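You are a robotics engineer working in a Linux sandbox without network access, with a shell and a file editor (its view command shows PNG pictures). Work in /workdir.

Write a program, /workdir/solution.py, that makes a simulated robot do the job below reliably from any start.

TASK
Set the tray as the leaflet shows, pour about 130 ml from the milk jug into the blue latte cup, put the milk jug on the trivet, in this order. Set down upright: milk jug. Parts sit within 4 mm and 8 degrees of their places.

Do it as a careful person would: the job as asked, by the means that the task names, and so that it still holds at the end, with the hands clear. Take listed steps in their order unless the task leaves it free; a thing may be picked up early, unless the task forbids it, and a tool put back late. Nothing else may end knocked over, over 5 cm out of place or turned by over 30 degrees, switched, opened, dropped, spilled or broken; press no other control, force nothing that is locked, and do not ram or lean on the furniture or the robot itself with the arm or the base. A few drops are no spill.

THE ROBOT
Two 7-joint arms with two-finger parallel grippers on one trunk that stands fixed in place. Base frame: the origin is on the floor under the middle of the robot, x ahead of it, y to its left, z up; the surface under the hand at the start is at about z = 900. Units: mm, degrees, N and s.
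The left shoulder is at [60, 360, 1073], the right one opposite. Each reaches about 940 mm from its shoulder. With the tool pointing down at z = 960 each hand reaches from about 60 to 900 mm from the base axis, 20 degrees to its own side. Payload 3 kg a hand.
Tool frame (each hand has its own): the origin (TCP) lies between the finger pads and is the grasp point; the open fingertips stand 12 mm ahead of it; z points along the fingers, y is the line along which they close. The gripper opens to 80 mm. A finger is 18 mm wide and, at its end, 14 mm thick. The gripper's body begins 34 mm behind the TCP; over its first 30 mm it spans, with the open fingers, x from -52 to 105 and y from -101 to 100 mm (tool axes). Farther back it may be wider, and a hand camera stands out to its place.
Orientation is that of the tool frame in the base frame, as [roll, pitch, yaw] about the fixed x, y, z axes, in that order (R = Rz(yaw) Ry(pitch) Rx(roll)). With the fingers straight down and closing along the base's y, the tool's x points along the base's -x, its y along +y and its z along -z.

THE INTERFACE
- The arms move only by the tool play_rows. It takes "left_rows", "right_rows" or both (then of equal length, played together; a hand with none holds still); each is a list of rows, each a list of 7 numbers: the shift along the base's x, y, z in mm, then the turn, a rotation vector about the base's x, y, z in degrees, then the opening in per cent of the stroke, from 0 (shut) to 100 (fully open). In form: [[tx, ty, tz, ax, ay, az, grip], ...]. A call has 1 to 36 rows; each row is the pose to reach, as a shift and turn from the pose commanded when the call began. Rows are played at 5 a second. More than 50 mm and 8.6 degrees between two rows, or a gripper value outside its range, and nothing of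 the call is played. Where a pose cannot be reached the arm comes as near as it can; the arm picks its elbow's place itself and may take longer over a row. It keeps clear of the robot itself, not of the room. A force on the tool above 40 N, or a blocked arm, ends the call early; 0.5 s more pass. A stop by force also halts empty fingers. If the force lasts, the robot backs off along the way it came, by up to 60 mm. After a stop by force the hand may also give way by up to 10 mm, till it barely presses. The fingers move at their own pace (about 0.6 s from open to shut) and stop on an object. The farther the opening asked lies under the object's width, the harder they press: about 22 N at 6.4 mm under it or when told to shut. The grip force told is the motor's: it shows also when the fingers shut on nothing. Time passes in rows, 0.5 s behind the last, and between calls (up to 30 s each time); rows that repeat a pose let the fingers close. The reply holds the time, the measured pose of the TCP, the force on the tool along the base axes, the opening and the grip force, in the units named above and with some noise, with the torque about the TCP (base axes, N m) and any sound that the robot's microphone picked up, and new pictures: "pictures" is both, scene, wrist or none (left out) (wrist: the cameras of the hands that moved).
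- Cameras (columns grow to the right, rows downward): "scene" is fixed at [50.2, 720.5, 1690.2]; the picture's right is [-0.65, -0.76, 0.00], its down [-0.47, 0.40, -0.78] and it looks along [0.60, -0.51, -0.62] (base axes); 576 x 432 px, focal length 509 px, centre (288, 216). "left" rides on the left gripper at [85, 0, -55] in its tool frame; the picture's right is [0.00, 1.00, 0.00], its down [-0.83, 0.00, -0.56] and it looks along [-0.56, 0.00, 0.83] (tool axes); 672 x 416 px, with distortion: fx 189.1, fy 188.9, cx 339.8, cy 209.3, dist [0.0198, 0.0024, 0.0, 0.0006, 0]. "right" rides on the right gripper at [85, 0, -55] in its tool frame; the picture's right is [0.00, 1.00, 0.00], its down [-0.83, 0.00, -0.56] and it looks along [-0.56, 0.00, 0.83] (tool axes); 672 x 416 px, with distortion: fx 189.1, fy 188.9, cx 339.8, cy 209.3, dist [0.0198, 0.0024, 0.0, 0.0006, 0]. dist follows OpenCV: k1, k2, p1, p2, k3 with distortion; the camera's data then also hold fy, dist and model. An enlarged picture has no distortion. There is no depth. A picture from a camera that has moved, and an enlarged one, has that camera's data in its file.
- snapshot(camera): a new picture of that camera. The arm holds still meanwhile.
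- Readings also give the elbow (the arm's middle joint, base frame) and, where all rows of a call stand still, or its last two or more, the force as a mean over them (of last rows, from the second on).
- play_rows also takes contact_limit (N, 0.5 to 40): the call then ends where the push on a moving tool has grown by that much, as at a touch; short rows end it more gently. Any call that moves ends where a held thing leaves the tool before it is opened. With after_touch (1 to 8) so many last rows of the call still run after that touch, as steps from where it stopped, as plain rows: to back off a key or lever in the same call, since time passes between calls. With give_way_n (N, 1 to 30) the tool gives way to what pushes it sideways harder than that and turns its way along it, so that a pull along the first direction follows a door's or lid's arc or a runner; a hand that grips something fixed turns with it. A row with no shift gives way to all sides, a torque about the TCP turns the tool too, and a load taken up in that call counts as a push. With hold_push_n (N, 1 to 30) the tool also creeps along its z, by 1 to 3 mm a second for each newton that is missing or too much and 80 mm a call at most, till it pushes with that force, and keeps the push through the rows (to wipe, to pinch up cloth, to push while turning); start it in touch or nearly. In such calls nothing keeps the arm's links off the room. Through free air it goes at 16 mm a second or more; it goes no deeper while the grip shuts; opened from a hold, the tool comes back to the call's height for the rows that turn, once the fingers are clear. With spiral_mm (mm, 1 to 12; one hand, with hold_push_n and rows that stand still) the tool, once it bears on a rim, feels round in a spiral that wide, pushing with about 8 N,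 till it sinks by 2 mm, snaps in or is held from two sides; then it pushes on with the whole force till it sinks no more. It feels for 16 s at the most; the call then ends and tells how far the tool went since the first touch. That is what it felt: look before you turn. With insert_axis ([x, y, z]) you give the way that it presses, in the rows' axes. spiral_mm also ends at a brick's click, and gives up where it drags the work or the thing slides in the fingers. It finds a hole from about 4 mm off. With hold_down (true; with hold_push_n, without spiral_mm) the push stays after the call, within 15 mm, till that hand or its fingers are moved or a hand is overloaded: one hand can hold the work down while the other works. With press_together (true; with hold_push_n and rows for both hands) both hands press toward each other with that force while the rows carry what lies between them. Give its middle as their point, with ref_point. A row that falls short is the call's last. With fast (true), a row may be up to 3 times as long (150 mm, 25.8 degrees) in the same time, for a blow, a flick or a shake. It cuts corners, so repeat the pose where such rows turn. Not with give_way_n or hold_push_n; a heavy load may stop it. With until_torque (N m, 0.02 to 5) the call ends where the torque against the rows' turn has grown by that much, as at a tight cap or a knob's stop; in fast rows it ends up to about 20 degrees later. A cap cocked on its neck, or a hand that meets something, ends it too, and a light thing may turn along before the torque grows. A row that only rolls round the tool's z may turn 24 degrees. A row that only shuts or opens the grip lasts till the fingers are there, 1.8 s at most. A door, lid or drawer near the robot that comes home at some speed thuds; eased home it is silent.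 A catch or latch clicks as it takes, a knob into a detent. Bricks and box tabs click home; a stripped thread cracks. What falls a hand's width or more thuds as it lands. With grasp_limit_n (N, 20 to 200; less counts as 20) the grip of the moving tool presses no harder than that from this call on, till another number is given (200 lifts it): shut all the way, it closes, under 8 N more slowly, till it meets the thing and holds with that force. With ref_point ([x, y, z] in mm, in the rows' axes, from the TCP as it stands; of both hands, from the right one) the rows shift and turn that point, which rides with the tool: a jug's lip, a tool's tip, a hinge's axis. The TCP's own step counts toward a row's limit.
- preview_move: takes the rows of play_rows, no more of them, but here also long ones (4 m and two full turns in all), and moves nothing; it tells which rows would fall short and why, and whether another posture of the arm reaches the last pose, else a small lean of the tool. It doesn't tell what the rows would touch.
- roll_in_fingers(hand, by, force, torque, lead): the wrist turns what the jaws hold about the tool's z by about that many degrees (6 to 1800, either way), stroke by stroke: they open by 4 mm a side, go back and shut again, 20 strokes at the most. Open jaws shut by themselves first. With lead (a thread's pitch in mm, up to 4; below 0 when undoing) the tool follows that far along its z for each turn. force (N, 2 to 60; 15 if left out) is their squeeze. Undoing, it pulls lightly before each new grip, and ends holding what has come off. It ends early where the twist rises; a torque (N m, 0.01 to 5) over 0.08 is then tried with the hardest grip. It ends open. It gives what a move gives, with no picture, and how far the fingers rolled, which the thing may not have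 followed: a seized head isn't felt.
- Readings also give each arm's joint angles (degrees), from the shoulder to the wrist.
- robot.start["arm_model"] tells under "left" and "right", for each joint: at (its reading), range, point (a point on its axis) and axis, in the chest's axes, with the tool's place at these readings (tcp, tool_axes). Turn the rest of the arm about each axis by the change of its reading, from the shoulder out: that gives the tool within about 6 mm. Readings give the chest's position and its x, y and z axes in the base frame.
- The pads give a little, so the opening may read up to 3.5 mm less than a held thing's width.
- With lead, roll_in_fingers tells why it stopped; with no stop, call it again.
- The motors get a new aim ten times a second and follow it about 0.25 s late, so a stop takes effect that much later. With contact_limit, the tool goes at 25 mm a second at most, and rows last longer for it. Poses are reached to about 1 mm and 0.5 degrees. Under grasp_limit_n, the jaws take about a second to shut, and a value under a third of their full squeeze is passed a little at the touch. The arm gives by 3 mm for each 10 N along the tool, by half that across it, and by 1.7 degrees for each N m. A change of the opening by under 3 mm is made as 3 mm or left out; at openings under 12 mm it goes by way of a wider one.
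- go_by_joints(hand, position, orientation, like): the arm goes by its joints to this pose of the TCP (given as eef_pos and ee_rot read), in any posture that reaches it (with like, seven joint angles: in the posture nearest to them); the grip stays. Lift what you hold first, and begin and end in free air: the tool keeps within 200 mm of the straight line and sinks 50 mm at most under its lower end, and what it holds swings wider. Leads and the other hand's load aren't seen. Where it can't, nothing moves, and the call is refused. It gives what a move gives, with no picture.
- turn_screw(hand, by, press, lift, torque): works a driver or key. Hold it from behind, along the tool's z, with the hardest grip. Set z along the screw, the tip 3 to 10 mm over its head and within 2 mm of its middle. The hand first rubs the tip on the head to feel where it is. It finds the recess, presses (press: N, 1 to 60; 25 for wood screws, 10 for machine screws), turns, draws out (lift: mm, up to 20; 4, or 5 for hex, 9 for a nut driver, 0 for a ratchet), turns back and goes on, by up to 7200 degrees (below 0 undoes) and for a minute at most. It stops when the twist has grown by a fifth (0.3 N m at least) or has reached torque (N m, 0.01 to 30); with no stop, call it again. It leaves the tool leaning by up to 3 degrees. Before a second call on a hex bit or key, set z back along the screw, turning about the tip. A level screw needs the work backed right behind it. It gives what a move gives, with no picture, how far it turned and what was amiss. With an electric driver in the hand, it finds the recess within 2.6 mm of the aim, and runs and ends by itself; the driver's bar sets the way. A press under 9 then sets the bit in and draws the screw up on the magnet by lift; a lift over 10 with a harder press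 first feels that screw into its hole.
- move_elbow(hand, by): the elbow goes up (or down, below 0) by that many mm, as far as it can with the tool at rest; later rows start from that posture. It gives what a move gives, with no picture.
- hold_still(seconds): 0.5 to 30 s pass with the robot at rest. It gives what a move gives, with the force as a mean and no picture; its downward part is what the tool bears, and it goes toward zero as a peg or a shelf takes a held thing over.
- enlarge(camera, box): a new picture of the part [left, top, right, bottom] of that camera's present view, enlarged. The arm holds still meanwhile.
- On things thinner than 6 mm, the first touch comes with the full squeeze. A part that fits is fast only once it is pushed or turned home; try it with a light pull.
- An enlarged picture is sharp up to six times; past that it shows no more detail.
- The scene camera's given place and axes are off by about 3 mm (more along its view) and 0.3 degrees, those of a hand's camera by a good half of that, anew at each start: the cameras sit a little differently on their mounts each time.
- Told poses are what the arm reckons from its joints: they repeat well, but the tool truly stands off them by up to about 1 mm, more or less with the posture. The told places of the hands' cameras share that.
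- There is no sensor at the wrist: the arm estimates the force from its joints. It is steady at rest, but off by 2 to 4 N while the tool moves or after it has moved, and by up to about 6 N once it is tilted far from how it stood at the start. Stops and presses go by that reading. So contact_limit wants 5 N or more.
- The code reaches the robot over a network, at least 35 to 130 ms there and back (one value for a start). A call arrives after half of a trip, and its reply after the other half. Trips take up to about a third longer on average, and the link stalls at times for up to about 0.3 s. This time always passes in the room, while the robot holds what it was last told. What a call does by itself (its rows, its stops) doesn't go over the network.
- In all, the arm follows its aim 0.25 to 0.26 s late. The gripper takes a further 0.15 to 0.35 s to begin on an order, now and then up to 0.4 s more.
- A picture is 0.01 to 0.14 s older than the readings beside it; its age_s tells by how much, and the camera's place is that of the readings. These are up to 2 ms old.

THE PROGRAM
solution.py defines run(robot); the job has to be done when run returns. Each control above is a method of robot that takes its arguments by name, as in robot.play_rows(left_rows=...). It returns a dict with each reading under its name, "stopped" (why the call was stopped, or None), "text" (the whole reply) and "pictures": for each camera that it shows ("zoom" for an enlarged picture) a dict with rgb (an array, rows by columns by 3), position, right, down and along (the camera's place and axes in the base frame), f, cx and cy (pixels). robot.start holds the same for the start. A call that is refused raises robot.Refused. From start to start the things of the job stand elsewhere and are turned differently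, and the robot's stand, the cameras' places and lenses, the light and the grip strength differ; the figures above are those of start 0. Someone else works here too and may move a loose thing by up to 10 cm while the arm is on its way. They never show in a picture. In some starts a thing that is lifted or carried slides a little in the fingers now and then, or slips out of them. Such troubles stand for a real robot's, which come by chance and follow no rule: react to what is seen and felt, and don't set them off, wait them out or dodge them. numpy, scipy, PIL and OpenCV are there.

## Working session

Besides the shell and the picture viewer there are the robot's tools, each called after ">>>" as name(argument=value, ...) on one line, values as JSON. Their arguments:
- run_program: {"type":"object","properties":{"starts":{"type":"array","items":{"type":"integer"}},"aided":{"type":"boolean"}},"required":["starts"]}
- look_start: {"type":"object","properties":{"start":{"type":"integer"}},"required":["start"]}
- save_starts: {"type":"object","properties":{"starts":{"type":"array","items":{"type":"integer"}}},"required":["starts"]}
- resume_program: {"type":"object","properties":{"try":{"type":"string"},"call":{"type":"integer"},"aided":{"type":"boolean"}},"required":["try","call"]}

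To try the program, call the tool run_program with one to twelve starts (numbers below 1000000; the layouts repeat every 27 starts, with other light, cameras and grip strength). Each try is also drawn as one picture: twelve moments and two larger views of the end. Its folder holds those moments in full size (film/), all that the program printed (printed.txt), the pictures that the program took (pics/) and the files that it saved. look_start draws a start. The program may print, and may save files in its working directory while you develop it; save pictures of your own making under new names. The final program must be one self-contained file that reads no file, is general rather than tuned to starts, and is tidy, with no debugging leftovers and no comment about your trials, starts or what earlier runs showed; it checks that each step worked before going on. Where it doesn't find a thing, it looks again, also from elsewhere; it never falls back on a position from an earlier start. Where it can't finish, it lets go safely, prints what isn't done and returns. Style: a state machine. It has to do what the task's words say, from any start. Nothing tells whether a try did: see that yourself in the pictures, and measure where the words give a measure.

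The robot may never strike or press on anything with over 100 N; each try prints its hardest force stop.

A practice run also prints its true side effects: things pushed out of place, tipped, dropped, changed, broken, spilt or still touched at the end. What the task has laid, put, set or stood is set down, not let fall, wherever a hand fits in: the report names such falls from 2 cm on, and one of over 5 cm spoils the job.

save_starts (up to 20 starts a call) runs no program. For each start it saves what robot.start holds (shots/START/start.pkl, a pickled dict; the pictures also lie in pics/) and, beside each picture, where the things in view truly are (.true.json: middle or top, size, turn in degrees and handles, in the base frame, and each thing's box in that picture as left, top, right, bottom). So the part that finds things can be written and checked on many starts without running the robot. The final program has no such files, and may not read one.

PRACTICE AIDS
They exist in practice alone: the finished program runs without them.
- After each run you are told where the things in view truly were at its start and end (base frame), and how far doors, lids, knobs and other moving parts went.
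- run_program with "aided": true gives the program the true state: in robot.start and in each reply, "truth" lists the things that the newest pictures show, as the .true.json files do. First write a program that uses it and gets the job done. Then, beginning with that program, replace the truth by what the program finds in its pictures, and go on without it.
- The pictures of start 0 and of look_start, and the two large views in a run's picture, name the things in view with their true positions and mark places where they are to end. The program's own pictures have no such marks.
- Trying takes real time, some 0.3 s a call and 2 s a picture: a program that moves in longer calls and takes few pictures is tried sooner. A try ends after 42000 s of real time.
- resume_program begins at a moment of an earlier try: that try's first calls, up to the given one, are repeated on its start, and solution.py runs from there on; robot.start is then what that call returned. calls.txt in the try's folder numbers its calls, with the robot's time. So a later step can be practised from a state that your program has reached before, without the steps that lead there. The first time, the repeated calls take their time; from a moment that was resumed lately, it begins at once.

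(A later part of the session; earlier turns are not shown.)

```bash
cd /workdir && ls -la src dev && cat dev/build.sh dev/sm.sh
```

```text
dev:
total 204
drwxr-xr-x  2 agent agent 4096 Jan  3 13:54 .
drwxr-xr-x 13 agent agent 4096 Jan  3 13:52 ..
-rw-r--r--  1 agent agent 2201 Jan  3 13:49 b2.py
-rw-r--r--  1 agent agent 3089 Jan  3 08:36 base.py
-rwxr-xr-x  1 agent agent  294 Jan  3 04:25 build.sh
-rw-r--r--  1 agent agent  443 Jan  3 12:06 dry.py
-rw-r--r--  1 agent agent 1310 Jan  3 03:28 e1.py
-rw-r--r--  1 agent agent 1650 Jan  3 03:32 e2.py
-rw-r--r--  1 agent agent 2141 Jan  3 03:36 e3.py
-rw-r--r--  1 agent agent 2572 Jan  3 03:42 e4.py
-rw-r--r--  1 agent agent 5174 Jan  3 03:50 e5.py
-rw-r--r--  1 agent agent 1073 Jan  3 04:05 e6.py
-rw-r--r--  1 agent agent  195 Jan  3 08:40 ed.py
-rw-r--r--  1 agent agent 1922 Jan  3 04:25 fake.py
-rw-r--r--  1 agent agent 2589 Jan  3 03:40 geo.py
-rw-r--r--  1 agent agent 1481 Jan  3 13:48 gr.py
-rw-r--r--  1 agent agent 1620 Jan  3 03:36 kin.py
-rw-r--r--  1 agent agent 4462 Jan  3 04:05 lib0.py
-rw-r--r--  1 agent agent 1146 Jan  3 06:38 logs.py
-rwxr-xr-x  1 agent agent   76 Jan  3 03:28 mk.sh
-rw-r--r--  1 agent agent  617 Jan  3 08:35 ov.py
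-rw-r--r--  1 agent agent 1057 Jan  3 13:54 pf.py
-rw-r--r--  1 agent agent 4225 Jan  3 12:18 plan_test.py
-rw-r--r--  1 agent agent  362 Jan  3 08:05 pt.sh
-rw-r--r--  1 agent agent 1583 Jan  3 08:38 retrack.py
-rw-r--r--  1 agent agent  519 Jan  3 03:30 sheet.py
-rwxr-xr-x  1 agent agent  508 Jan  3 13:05 sm.sh
-rw-r--r--  1 agent agent  880 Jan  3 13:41 tiles.py
-rw-r--r--  1 agent agent  726 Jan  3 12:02 tj.py
-rw-r--r--  1 agent agent  752 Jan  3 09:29 tr.py
-rw-r--r--  1 agent agent 1530 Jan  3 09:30 vol.py
-rw-r--r--  1 agent agent 4375 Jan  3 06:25 x0.py
-rw-r--r--  1 agent agent 8666 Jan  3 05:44 x1.py
-rw-r--r--  1 agent agent 1291 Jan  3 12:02 x10.py
-rw-r--r--  1 agent agent 1648 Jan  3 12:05 x10h.py
-rw-r--r--  1 agent agent 1491 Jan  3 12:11 x11.py
-rw-r--r--  1 agent agent 3210 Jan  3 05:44 x2.py
-rw-r--r--  1 agent agent 1905 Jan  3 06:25 x3.py
-rw-r--r--  1 agent agent  346 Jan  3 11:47 x9.py
-rw-r--r--  1 agent agent  514 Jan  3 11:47 x9h.py
-rw-r--r--  1 agent agent 6272 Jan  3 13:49 y0.py
-rw-r--r--  1 agent agent  621 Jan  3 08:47 y1.py
-rw-r--r--  1 agent agent  497 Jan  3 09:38 y2.py
-rw-r--r--  1 agent agent  658 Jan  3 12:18 y3.py

src:
total 128
drwxr-xr-x  2 agent agent  4096 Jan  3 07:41 .
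drwxr-xr-x 13 agent agent  4096 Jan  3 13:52 ..
-rw-r--r--  1 agent agent   257 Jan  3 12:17 00_head.py
-rw-r--r--  1 agent agent  7073 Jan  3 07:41 10_geometry.py
-rw-r--r--  1 agent agent 13298 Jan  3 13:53 20_arm.py
-rw-r--r--  1 agent agent  6684 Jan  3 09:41 30_things.py
-rw-r--r--  1 agent agent  6389 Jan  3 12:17 40_views.py
-rw-r--r--  1 agent agent 13286 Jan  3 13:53 50_fit.py
-rw-r--r--  1 agent agent  4685 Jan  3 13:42 55_looks.py
-rw-r--r--  1 agent agent 10399 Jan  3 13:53 60_scout.py
-rw-r--r--  1 agent agent 22159 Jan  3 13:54 70_errands.py
-rw-r--r--  1 agent agent  6679 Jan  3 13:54 80_pour.py
-rw-r--r--  1 agent agent  7546 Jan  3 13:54 90_service.py
#!/bin/bash
# build.sh [extra files] -> solution.py
cd /workdir; python3 - "$@" <<'P'
import sys,glob
fs=sorted(glob.glob('src/*.py'))+['dev/'+a for a in sys.argv[1:]]
open('solution.py','w').write('\n\n\n'.join(open(f).read().strip('\n') for f in fs)+'\n')
P
python3 -m py_compile solution.py
#!/bin/bash
# sm.sh RUN : short summary of each try
for d in /workdir/runs/$1_start*; do echo "== $(basename $d) $(tail -1 $d/dev.txt) | $(tail -1 $d/printed.txt)"
grep -E "SETBACK|BUG|TRUTH MOVED|crumbs -?[0-9]|Traceback" $d/dev.txt | cut -c1-150
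grep placed $d/dev.txt | awk '{a[$4]=$0} END{for(k in a) print a[k]}' | sed -E 's/.*placed ([a-z]+) ([A-Za-z]+) .*TRUE (.*) yaw (.*) tilt (.*)/\1\3y\4 t\5/; s/ +/ /g; s/\[ /[/' | sort | tr '\n' ';'; echo
grep " level " $d/dev.txt | tail -1 | cut -c1-100; done
```

```bash
cd /workdir && cat src/00_head* src/10_geometry* src/20_arm*
```

```text
"""Latte service: sets the tray as the leaflet shows, pours the milk and puts the jug on the trivet."""

from collections import namedtuple

import cv2
import numpy as np
from scipy.ndimage import grey_closing
from scipy.spatial.transform import Rotation


# ---------------------------------------------------------------- geometry

UP = np.array([0.0, 0.0, 1.0])
DOWN = np.diag([-1.0, 1.0, -1.0])


def vec(*values):
    return np.array(values if len(values) > 1 else values[0], float)


def squared(v):
    return np.einsum("...i,...i", v, v)


def length(v):
    return np.sqrt(squared(v))


def unit(v):
    return v / np.maximum(length(v), 1e-9)[..., None]


def wrapped(angle, period=360.0):
    return (angle + period / 2) % period - period / 2


def bearing(v):
    return np.degrees(np.arctan2(v[..., 1], v[..., 0]))


def frame(position=(0, 0, 0), axes=np.eye(3)):
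    """Poses are 4 x 4 matrices; all helpers also take stacks of them."""
    position = np.asarray(position, float)
    pose = np.zeros(np.broadcast_shapes(position.shape[:-1], axes.shape[:-2]) + (4, 4))
    pose[..., :3, :3], pose[..., :3, 3], pose[..., 3, 3] = axes, position, 1.0
    return pose


def shift(x=0.0, y=0.0, z=0.0):
    return frame(np.stack(np.broadcast_arrays(x, y, z), -1))


def turn(rotation_vector):
    v = np.array(rotation_vector, float)
    axes = Rotation.from_rotvec(v.reshape(-1, 3), degrees=True).as_matrix()
    return frame(axes=axes.reshape(v.shape + (3,)))


def rx(angle):
    return turn(np.multiply.outer(angle, (1, 0, 0)))


def ry(angle):
    return turn(np.multiply.outer(angle, (0, 1, 0)))


def rz(angle):
    return turn(np.multiply.outer(angle, (0, 0, 1)))


def about(point, motion):
    """The motion, made about that point instead of the origin."""
    return frame(point) @ motion @ frame(-np.asarray(point, float))


def place_of(pose):
    return pose[..., :3, 3]


def yaw_of(pose):
    return bearing(pose[..., :3, 0])


def tilt_of(pose):
    return np.degrees(np.arccos(np.clip(pose[..., 2, 2], -1, 1)))


def inverse(pose):
    return np.linalg.inv(pose)


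def apply(pose, points):
    return points @ np.swapaxes(pose[..., :3, :3], -1, -2) + pose[..., None, :3, 3]


def at(pose, x=0.0, y=0.0, z=0.0):
    return place_of(pose @ shift(x, y, z))


def turn_between(a, b):
    """The rotation vector, in base axes, that takes the axes of a to those of b."""
    change = b[..., :3, :3] @ np.swapaxes(a[..., :3, :3], -1, -2)
    return Rotation.from_matrix(change.reshape(-1, 3, 3)).as_rotvec(degrees=True).reshape(change.shape[:-1])


def near(a, b, millimetres, degrees):
    return length(place_of(a) - place_of(b)) <= millimetres and length(turn_between(a, b)) <= degrees


def lean_and_spin(pose):
    """Splits a pose's rotation into turn(lean) @ rz(spin)."""
    lean = unit(np.cross(UP, pose[..., :3, 2])) * tilt_of(pose)[..., None]
    return lean, yaw_of(turn(-lean) @ pose)


def upright(pose):
    return frame(place_of(pose)) @ rz(lean_and_spin(pose)[1])


def glide(a, b, count, long_way=False):
    """Poses on the way from a to b. Lean and spin blend apart, so what is upright stays so."""
    (lean_a, spin_a), (lean_b, spin_b) = lean_and_spin(a), lean_and_spin(b)
    spin = wrapped(spin_b - spin_a)
    if long_way:
        spin = spin - 360 * np.sign(spin)
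    part = np.arange(1, count + 1) / count

    def blend(first, last):
        return first[..., None, :] + (last - first)[..., None, :] * part[:, None]

    return (frame(blend(place_of(a), place_of(b))) @ turn(blend(lean_a, lean_b))
            @ rz(np.asarray(spin_a)[..., None] + np.asarray(spin)[..., None] * part))


def grid(*choices):
    """Every combination of the choices, as one flat array for each."""
    return [g.ravel().astype(float) for g in np.meshgrid(*choices, indexing="ij")]


def cheapest(costs, count):
    """The indices of the lowest finite costs."""
    order = np.argsort(costs)[:count]
    return order[np.isfinite(costs[order])]


def square(middle, half):
    """The corners of a level square."""
    return middle + np.stack(grid((-half, half), (-half, half), (0,)), -1)


def hand_axes(heading=0.0, tilt=0.0, roll=0.0):
    """Fingers down, then leant toward the heading; at roll 0 the camera trails the fingers."""
    return rz(heading) @ ry(-np.asarray(tilt)) @ frame(axes=DOWN) @ rz(roll)


class Solid:
    """A box or a cylinder that the hands keep clear of, by a margin."""

    def __init__(self, pose, half, is_round, margin=0.0):
        self.pose, self.half, self.is_round, self.margin = pose, vec(half), is_round, margin

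    def placed(self, pose, margin=0.0):
        return Solid(pose @ self.pose, self.half, self.is_round, self.margin + margin)

    def gap(self, points):
        local = (points - place_of(self.pose)) @ self.pose[:3, :3]
        x, y, z = np.moveaxis(np.abs(local) - self.half, -1, 0)
        if self.is_round:
            x, y = np.hypot(local[..., 0], local[..., 1]) - self.half[0], np.minimum(z, 0)
        outside = np.sqrt(np.maximum(x, 0) ** 2 + np.maximum(y, 0) ** 2 + np.maximum(z, 0) ** 2)
        return outside + np.minimum(np.maximum(np.maximum(x, y), z), 0) - self.margin

    def blocks(self, eye, points):
        """Whether the solid stands between the eye and each point."""
        start = (eye - place_of(self.pose)) @ self.pose[:3, :3]
        ray = (points - eye) @ self.pose[:3, :3] + 1e-9
        crossings = np.stack([(-self.half - start) / ray, (self.half - start) / ray])
        enter, leave = crossings.min(0).max(-1), crossings.max(0).min(-1)
        if self.is_round:
            flat = (ray[..., :2] ** 2).sum(-1)
            nearest = -ray[..., :2] @ start[:2] / flat
            chord = np.sqrt(np.maximum(nearest ** 2 + (self.half[0] ** 2 - start[:2] @ start[:2]) / flat, 0))
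            enter, leave = np.maximum(enter, nearest - chord), np.minimum(leave, nearest + chord)
        return np.maximum(enter, 0) < np.minimum(leave, 0.995)

    def skin(self, spacing=24.0):
        """Points spread over the surface."""
        steps = [np.linspace(-h, h, int(2 * h / spacing) + 2) for h in self.half]
        if self.is_round:
            angle, z = grid(np.linspace(0, 2 * np.pi, int(7 * self.half[0] / spacing) + 6), steps[2])
            points = np.stack([self.half[0] * np.cos(angle), self.half[0] * np.sin(angle), z], -1)
        else:
            points = np.stack(grid(*steps), -1)
            points = points[(np.abs(points) > self.half - 1e-6).any(1)]
        return apply(self.pose, points)


def box(x, y, z, margin=0.0):
    span = vec(x, y, z)
    return Solid(frame(span.mean(1)), np.abs(span[:, 1] - span[:, 0]) / 2, False, margin)


def disc(radius, z, margin=0.0):
    return Solid(shift(z=np.mean(z)), (radius, radius, (z[1] - z[0]) / 2), True, margin)


def rod(a, b, radius, margin=0.0):
    a, b = vec(a), vec(b)
    along = unit(b - a)
    lean = unit(np.cross(UP, along)) * np.degrees(np.arccos(along[2]))
    return Solid(frame((a + b) / 2) @ turn(lean), (radius, radius, length(b - a) / 2), True, margin)


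def clearance(solids, points, radius=0.0):
    """The least gap between the solids and each set of points (or of balls with that radius)."""
    gaps = [(solid.gap(points) - radius).min(-1) for solid in solids]
    return np.min(gaps, 0) if gaps else np.full(points.shape[:-2], np.inf)
# ---------------------------------------------------------------- arms

FULL_OPENING = 80.0
FINGERTIP = 12.5
PAD_MIDDLE = 4.0
EMPTY = frame(axes=DOWN)
HAND = [
    box((-20, 20), (-101, 101), (-34, -56)),
    box((-30, 30), (-101, 101), (-56, -112)),
    box((-52, -30), (-18, 18), (-45, -80)),
    box((30, 105), (-18, 18), (-45, -80)),
    disc(50, (-230, -112)),
    box((-25, 25), (-95, -50), (-115, -160)),
]
HAND_BODY = np.concatenate([solid.skin() for solid in HAND])
LINK_RADIUS = 66.0
READY_JOINTS = (0, -20, 0, 108, 0, 88, 0)


class Trouble(Exception):
    """A step did not go as it should."""


class Moved(Trouble):
    """A thing is not where it was."""

    def __init__(self, name):
        super().__init__(f"the {name} is not where it was")
        self.name = name


class Lost(Moved):
    """A thing has moved, and it is not known where to."""


class Missing(Trouble):
    """A search has found nothing."""


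class Stopped(Trouble):
    """The robot cut a move short."""


class Stuck(Trouble):
    """An arm can't get where it should."""


def hand_skin(opening):
    """Points on the hand, in the tool frame."""
    x, side, z = grid((-9, 9), (-1, 1), (FINGERTIP, -4.5, -22))
    inner = np.stack([x, side * opening / 2, z], -1)
    outer = np.stack([x, side * (opening / 2 + np.where(z < -10, 25, 14)), z], -1)
    return np.concatenate([inner, outer, HAND_BODY])


def finger_solids(opening):
    """The fingers and the plate that they run on, in the tool frame."""
    solids = [box((-25, 25), (-101, 101), (-34, -56))]
    for side in (-1, 1):
        inner = side * (opening / 2 - 1)
        solids += [box((-10, 10), (inner, inner + side * 16), (-5, FINGERTIP + 1)),
                   box((-12, 12), (inner, inner + side * 28), (-34, -5))]
    return solids


def crowding(solids, points, radius=0.0):
    """Grows as a way passes a solid closer than its ends do, and is infinite if it runs into one."""
    cost = 0.0
    for solid in solids:
        if solid.gap(points.mean(1)).min() > length(np.ptp(points[0], axis=0)) + radius:
            continue
        gaps = solid.gap(points).min(1) - radius
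        ends = min(gaps[0], gaps[-1]) - 1.5
        if gaps.min() < min(0, ends):
            return np.inf
        cost += 0.05 * max(0, min(15, ends) - gaps.min())
    return cost


class Kinematics:
    """Foretells the joint angles along a path: the arm moves its joints as little as it can."""

    def __init__(self, start, side):
        model = start["arm_model"][side]
        chest = frame(start["chest position"], vec(start["chest axes"]).T)
        self.zero, self.limits = vec(model["at"]), vec(model["range"]).T
        self.points = apply(chest, vec(model["point"]))
        self.axes = unit(vec(model["axis"]) @ chest[:3, :3].T)
        self.tool = chest @ frame(model["tcp"], vec(model["tool_axes"]).T)
        self.cross = np.cross(np.eye(3), self.axes[:, None, :])

    def forward(self, joints):
        """The tool poses, and the points and axes of the joints, for a stack of joint angles."""
        angle = np.radians(joints - self.zero)[..., None, None]
        turns = np.eye(3) + np.sin(angle) * self.cross + (1 - np.cos(angle)) * (self.cross @ self.cross)
        points, axes = np.empty((2, len(joints), 7, 3))
        rotation, offset = np.eye(3), np.zeros(3)
        for i in range(7):
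            points[:, i], axes[:, i] = rotation @ self.points[i] + offset, rotation @ self.axes[i]
            rotation = rotation @ turns[:, i]
            offset = points[:, i] - rotation @ self.points[i]
        return frame(offset, rotation) @ self.tool, points, axes

    def track(self, joints, paths):
        """The joint angles along each path, and how much the worst posture on it strains the arm."""
        joints = np.array(np.broadcast_to(joints, (len(paths), 7)))
        history, strain, slack = [], np.zeros(len(paths)), np.maximum(2 - self.margins(joints), 0)
        for goal in np.swapaxes(paths, 0, 1):
            for _ in range(3):
                pose, points, axes = self.forward(joints)
                twist = np.cross(pose[:, :3, :3], goal[:, :3, :3], axis=1).sum(2) / 2
                error = np.concatenate([(place_of(goal) - place_of(pose)) / 300, twist], 1)
                rates = np.concatenate([np.cross(axes, place_of(pose)[:, None] - points) / 300, axes], 2)
                pull = np.linalg.solve(np.swapaxes(rates, 1, 2) @ rates + 1e-3 * np.eye(6), error[..., None])
                joints = joints + np.clip(np.degrees(rates @ pull)[..., 0], -25, 25)
            history.append(joints)
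            strain = np.maximum(strain, self.strain(joints, slack) + np.where(length(error) > 0.006, np.inf, 0))
        return np.stack(history, 1), strain

    def margins(self, joints):
        """The degrees left to each joint's limits, to a stretched elbow and to a straight wrist."""
        low, high = self.limits
        return np.concatenate([joints - low - 5, high - joints - 5, 2 * (joints[:, [3]] - 38), joints[:, [5]] - 12], 1)

    def strain(self, joints, slack=0.0):
        margins = self.margins(joints) + slack
        return np.where(margins.min(1) < 0, np.inf, (np.maximum(1 - margins / 25, 0) ** 2).sum(1))

    def rate(self, joints, goals, in_hand=EMPTY):
        """What it costs to bring the tool from these joint angles to each goal, and the joint angles there."""
        joints = np.broadcast_to(joints, (len(goals), 7))
        starts = self.forward(joints)[0]
        costs, ends = [], []
        for long_way in (False, True):
            paths = glide(starts @ in_hand, goals @ in_hand, 14, long_way) @ inverse(in_hand)[..., None, :, :]
            history, strain = self.track(joints, paths)
            costs.append(strain + np.abs(history[:, -1] - joints).max(1) / 600)
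            ends.append(history[:, -1])
        return np.min(costs, 0), np.array(ends)[np.argmin(costs, 0), np.arange(len(goals))]

    def links(self, joints):
        """The middles of balls that cover the forearm and the wrist."""
        points = self.forward(joints)[1]
        part = np.linspace(0, 1, 6)[:, None]
        return points[:, [3]] * (1 - part) + points[:, [4]] * part


class Stance:
    """An arm's posture and load, as they are or as they would be."""

    def __init__(self, kinematics, joints, pose, opening, held=None, in_hand=EMPTY):
        self.kinematics, self.joints, self.pose, self.in_hand = kinematics, joints, pose, in_hand
        load = [apply(in_hand, solid.skin(16)) for solid in SHAPES.get(held, ())]
        self.skin = np.concatenate([hand_skin(opening)] + load)

    def along(self, path):
        """The joint angles along a path, and the strain on it."""
        history, strain = self.kinematics.track(self.joints, np.array(path)[None])
        return history[0], strain[0]

    def crowding(self, path, history, solids):
        links = self.kinematics.links(np.concatenate([[self.joints], history]))
        return (crowding(solids, links, LINK_RADIUS)
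                + crowding(solids, apply(np.concatenate([[self.pose], path]), self.skin)))

    def route(self, goal, solids):
        """A low, free way to the goal: up or back, across and down. None if there is none."""
        a, b = self.pose @ self.in_hand, goal @ self.in_hand
        rise, back_a, back_b = grid((0, 15, 30, 55, 95, 150, 230, 320), (0, 100, 220), (0, 100, 220))
        height = min(a[2, 3], b[2, 3]) + rise

        def corner(end, back):
            inward = unit(self.kinematics.points[0, :2] - end[:2, 3])
            return shift(back * inward[0], back * inward[1], np.maximum(height - end[2, 3], 0)) @ end

        first, second = corner(a, back_a), corner(b, back_b)
        paths = np.concatenate([np.concatenate(
            [glide(a, first, 6), glide(first, second, 24, long_way), glide(second, b, 6)], 1)
            for long_way in (False, True)]) @ inverse(self.in_hand)
        history, strain = self.kinematics.track(self.joints, paths)
        detour = np.tile(rise / 1000 + (back_a + back_b) / 1500, 2)
        costs = strain + detour + np.abs(history[:, -1] - self.joints).max(1) / 600
        best, least = None, np.inf
        for i in np.argsort(costs):
            if costs[i] >= least:
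                break
            cost = costs[i] + self.crowding(paths[i], history[i], solids)
            if cost < least:
                best, least = paths[i], cost
        return best


class Link:
    """Calls the robot and keeps its newest readings."""

    def __init__(self, robot):
        self.robot, self.readings = robot, dict(robot.start)

    def call(self, name, **arguments):
        try:
            reply = getattr(self.robot, name)(**arguments)
        except self.robot.Refused as refusal:
            raise Trouble(f"{name} was refused: {refusal}") from None
        self.readings.update(reply)
        return reply


class Arm:
    def __init__(self, link, side):
        self.link, self.side = link, side
        self.kinematics = Kinematics(link.readings, side)
        self.asked_opening = min(self.opening, FULL_OPENING)
        self.held, self.in_hand, self.home = None, EMPTY, self.pose
        self.camera = Camera(self, link.readings["pictures"][side])

    def reading(self, name):
        return self.link.readings[f"{self.side}_{name}"]

    @property
    def pose(self):
        axes = Rotation.from_euler("xyz", self.reading("ee_rot"), degrees=True).as_matrix()
        return frame(self.reading("eef_pos"), axes)

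    @property
    def joints(self):
        return vec(self.reading("joint angles"))

    @property
    def opening(self):
        return self.reading("opening")

    @property
    def stance(self):
        opening = max(self.asked_opening if not self.held else 0, self.opening)
        return Stance(self.kinematics, self.joints, self.pose, opening, self.held, self.in_hand)

    def limbs(self, margin=0.0):
        shoulder, elbow, wrist = self.kinematics.forward(self.joints[None])[1][0, [0, 3, 4]]
        return [rod(shoulder, elbow, LINK_RADIUS, margin),
                rod(elbow, wrist + 60 * unit(wrist - elbow), LINK_RADIUS, margin)]

    def solids(self):
        """This arm as an obstacle to the other."""
        return [box((-55, 105), (-101, 101), (-260, FINGERTIP)).placed(self.pose, 25), *self.limbs(39)]

    def blinds(self):
        """What of this arm can hide things from the other's camera."""
        hand = [*HAND, *finger_solids(self.opening), disc(LINK_RADIUS, (-330, -200))]
        return [solid.placed(self.pose) for solid in hand] + self.limbs()

    def play(self, poses, **options):
        """Plays one call. Returns why it was stopped, if it was."""
        now = self.pose
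        grip = np.full((len(poses), 1), 100 * self.asked_opening / FULL_OPENING)
        rows = np.concatenate([place_of(poses) - place_of(now), turn_between(now, poses), grip], 1)
        return self.link.call("play_rows", **{f"{self.side}_rows": rows.round(3).tolist()}, **options)["stopped"]

    def set_opening(self, opening, rows=2, **options):
        self.asked_opening = float(np.clip(opening, 0, FULL_OPENING))
        self.play(np.array([self.pose] * rows), **options)

    def follow(self, path, pace=1.0, touch=None):
        """Moves the tool along the poses, easing in and out. Returns whether it ended at a touch."""
        path = np.concatenate([[self.pose], np.reshape(path, (-1, 4, 4))])
        steps, turns = np.diff(place_of(path), axis=0), turn_between(path[:-1], path[1:])
        rows = np.maximum(np.maximum(length(steps) / 36, length(turns) / 6.2) / pace, 1e-6)
        clock = np.concatenate([[0], np.cumsum(rows)])
        calls = int(np.ceil(clock[-1] / 34))
        count = int(np.ceil(clock[-1] / calls))
        part = np.arange(1, count + 1) / count
        if touch is None:
            part = 0.4 * part + 0.6 * part ** 2 * (3 - 2 * part)
        for call in range(calls):
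            index = np.interp((call + part) * clock[-1] / calls, clock, np.arange(len(path)))
            before = np.minimum(index.astype(int), len(steps) - 1)
            share = (index - before)[:, None]
            poses = frame(place_of(path[before]) + share * steps[before],
                          (turn(share * turns[before]) @ path[before])[:, :3, :3])
            stopped = self.play(poses, **({"contact_limit": touch} if touch else {}))
            if stopped and touch:
                return True
            if stopped:
                raise Stopped(f"the {self.side} arm was stopped: {stopped}")
            if not near(self.pose, poses[-1], 8, 4):
                raise Stuck(f"the {self.side} arm fell short")
        return False

    def settle_at(self, pose, pace=0.5):
        """Goes to a near pose, and once more if it stands off."""
        self.follow(pose, pace)
        if not near(self.pose, pose, 0.6, 1):
            self.follow(pose, pace)

    def raise_elbow(self):
        self.link.call("move_elbow", hand=self.side, by=250)

    def relax(self):
        """Brings the arm back to its easiest posture, with the tool where it is."""
        if np.abs(self.joints - READY_JOINTS).max() > 20:
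            self.link.call("go_by_joints", hand=self.side, position=self.reading("eef_pos"),
                           orientation=self.reading("ee_rot"), like=list(READY_JOINTS))
```

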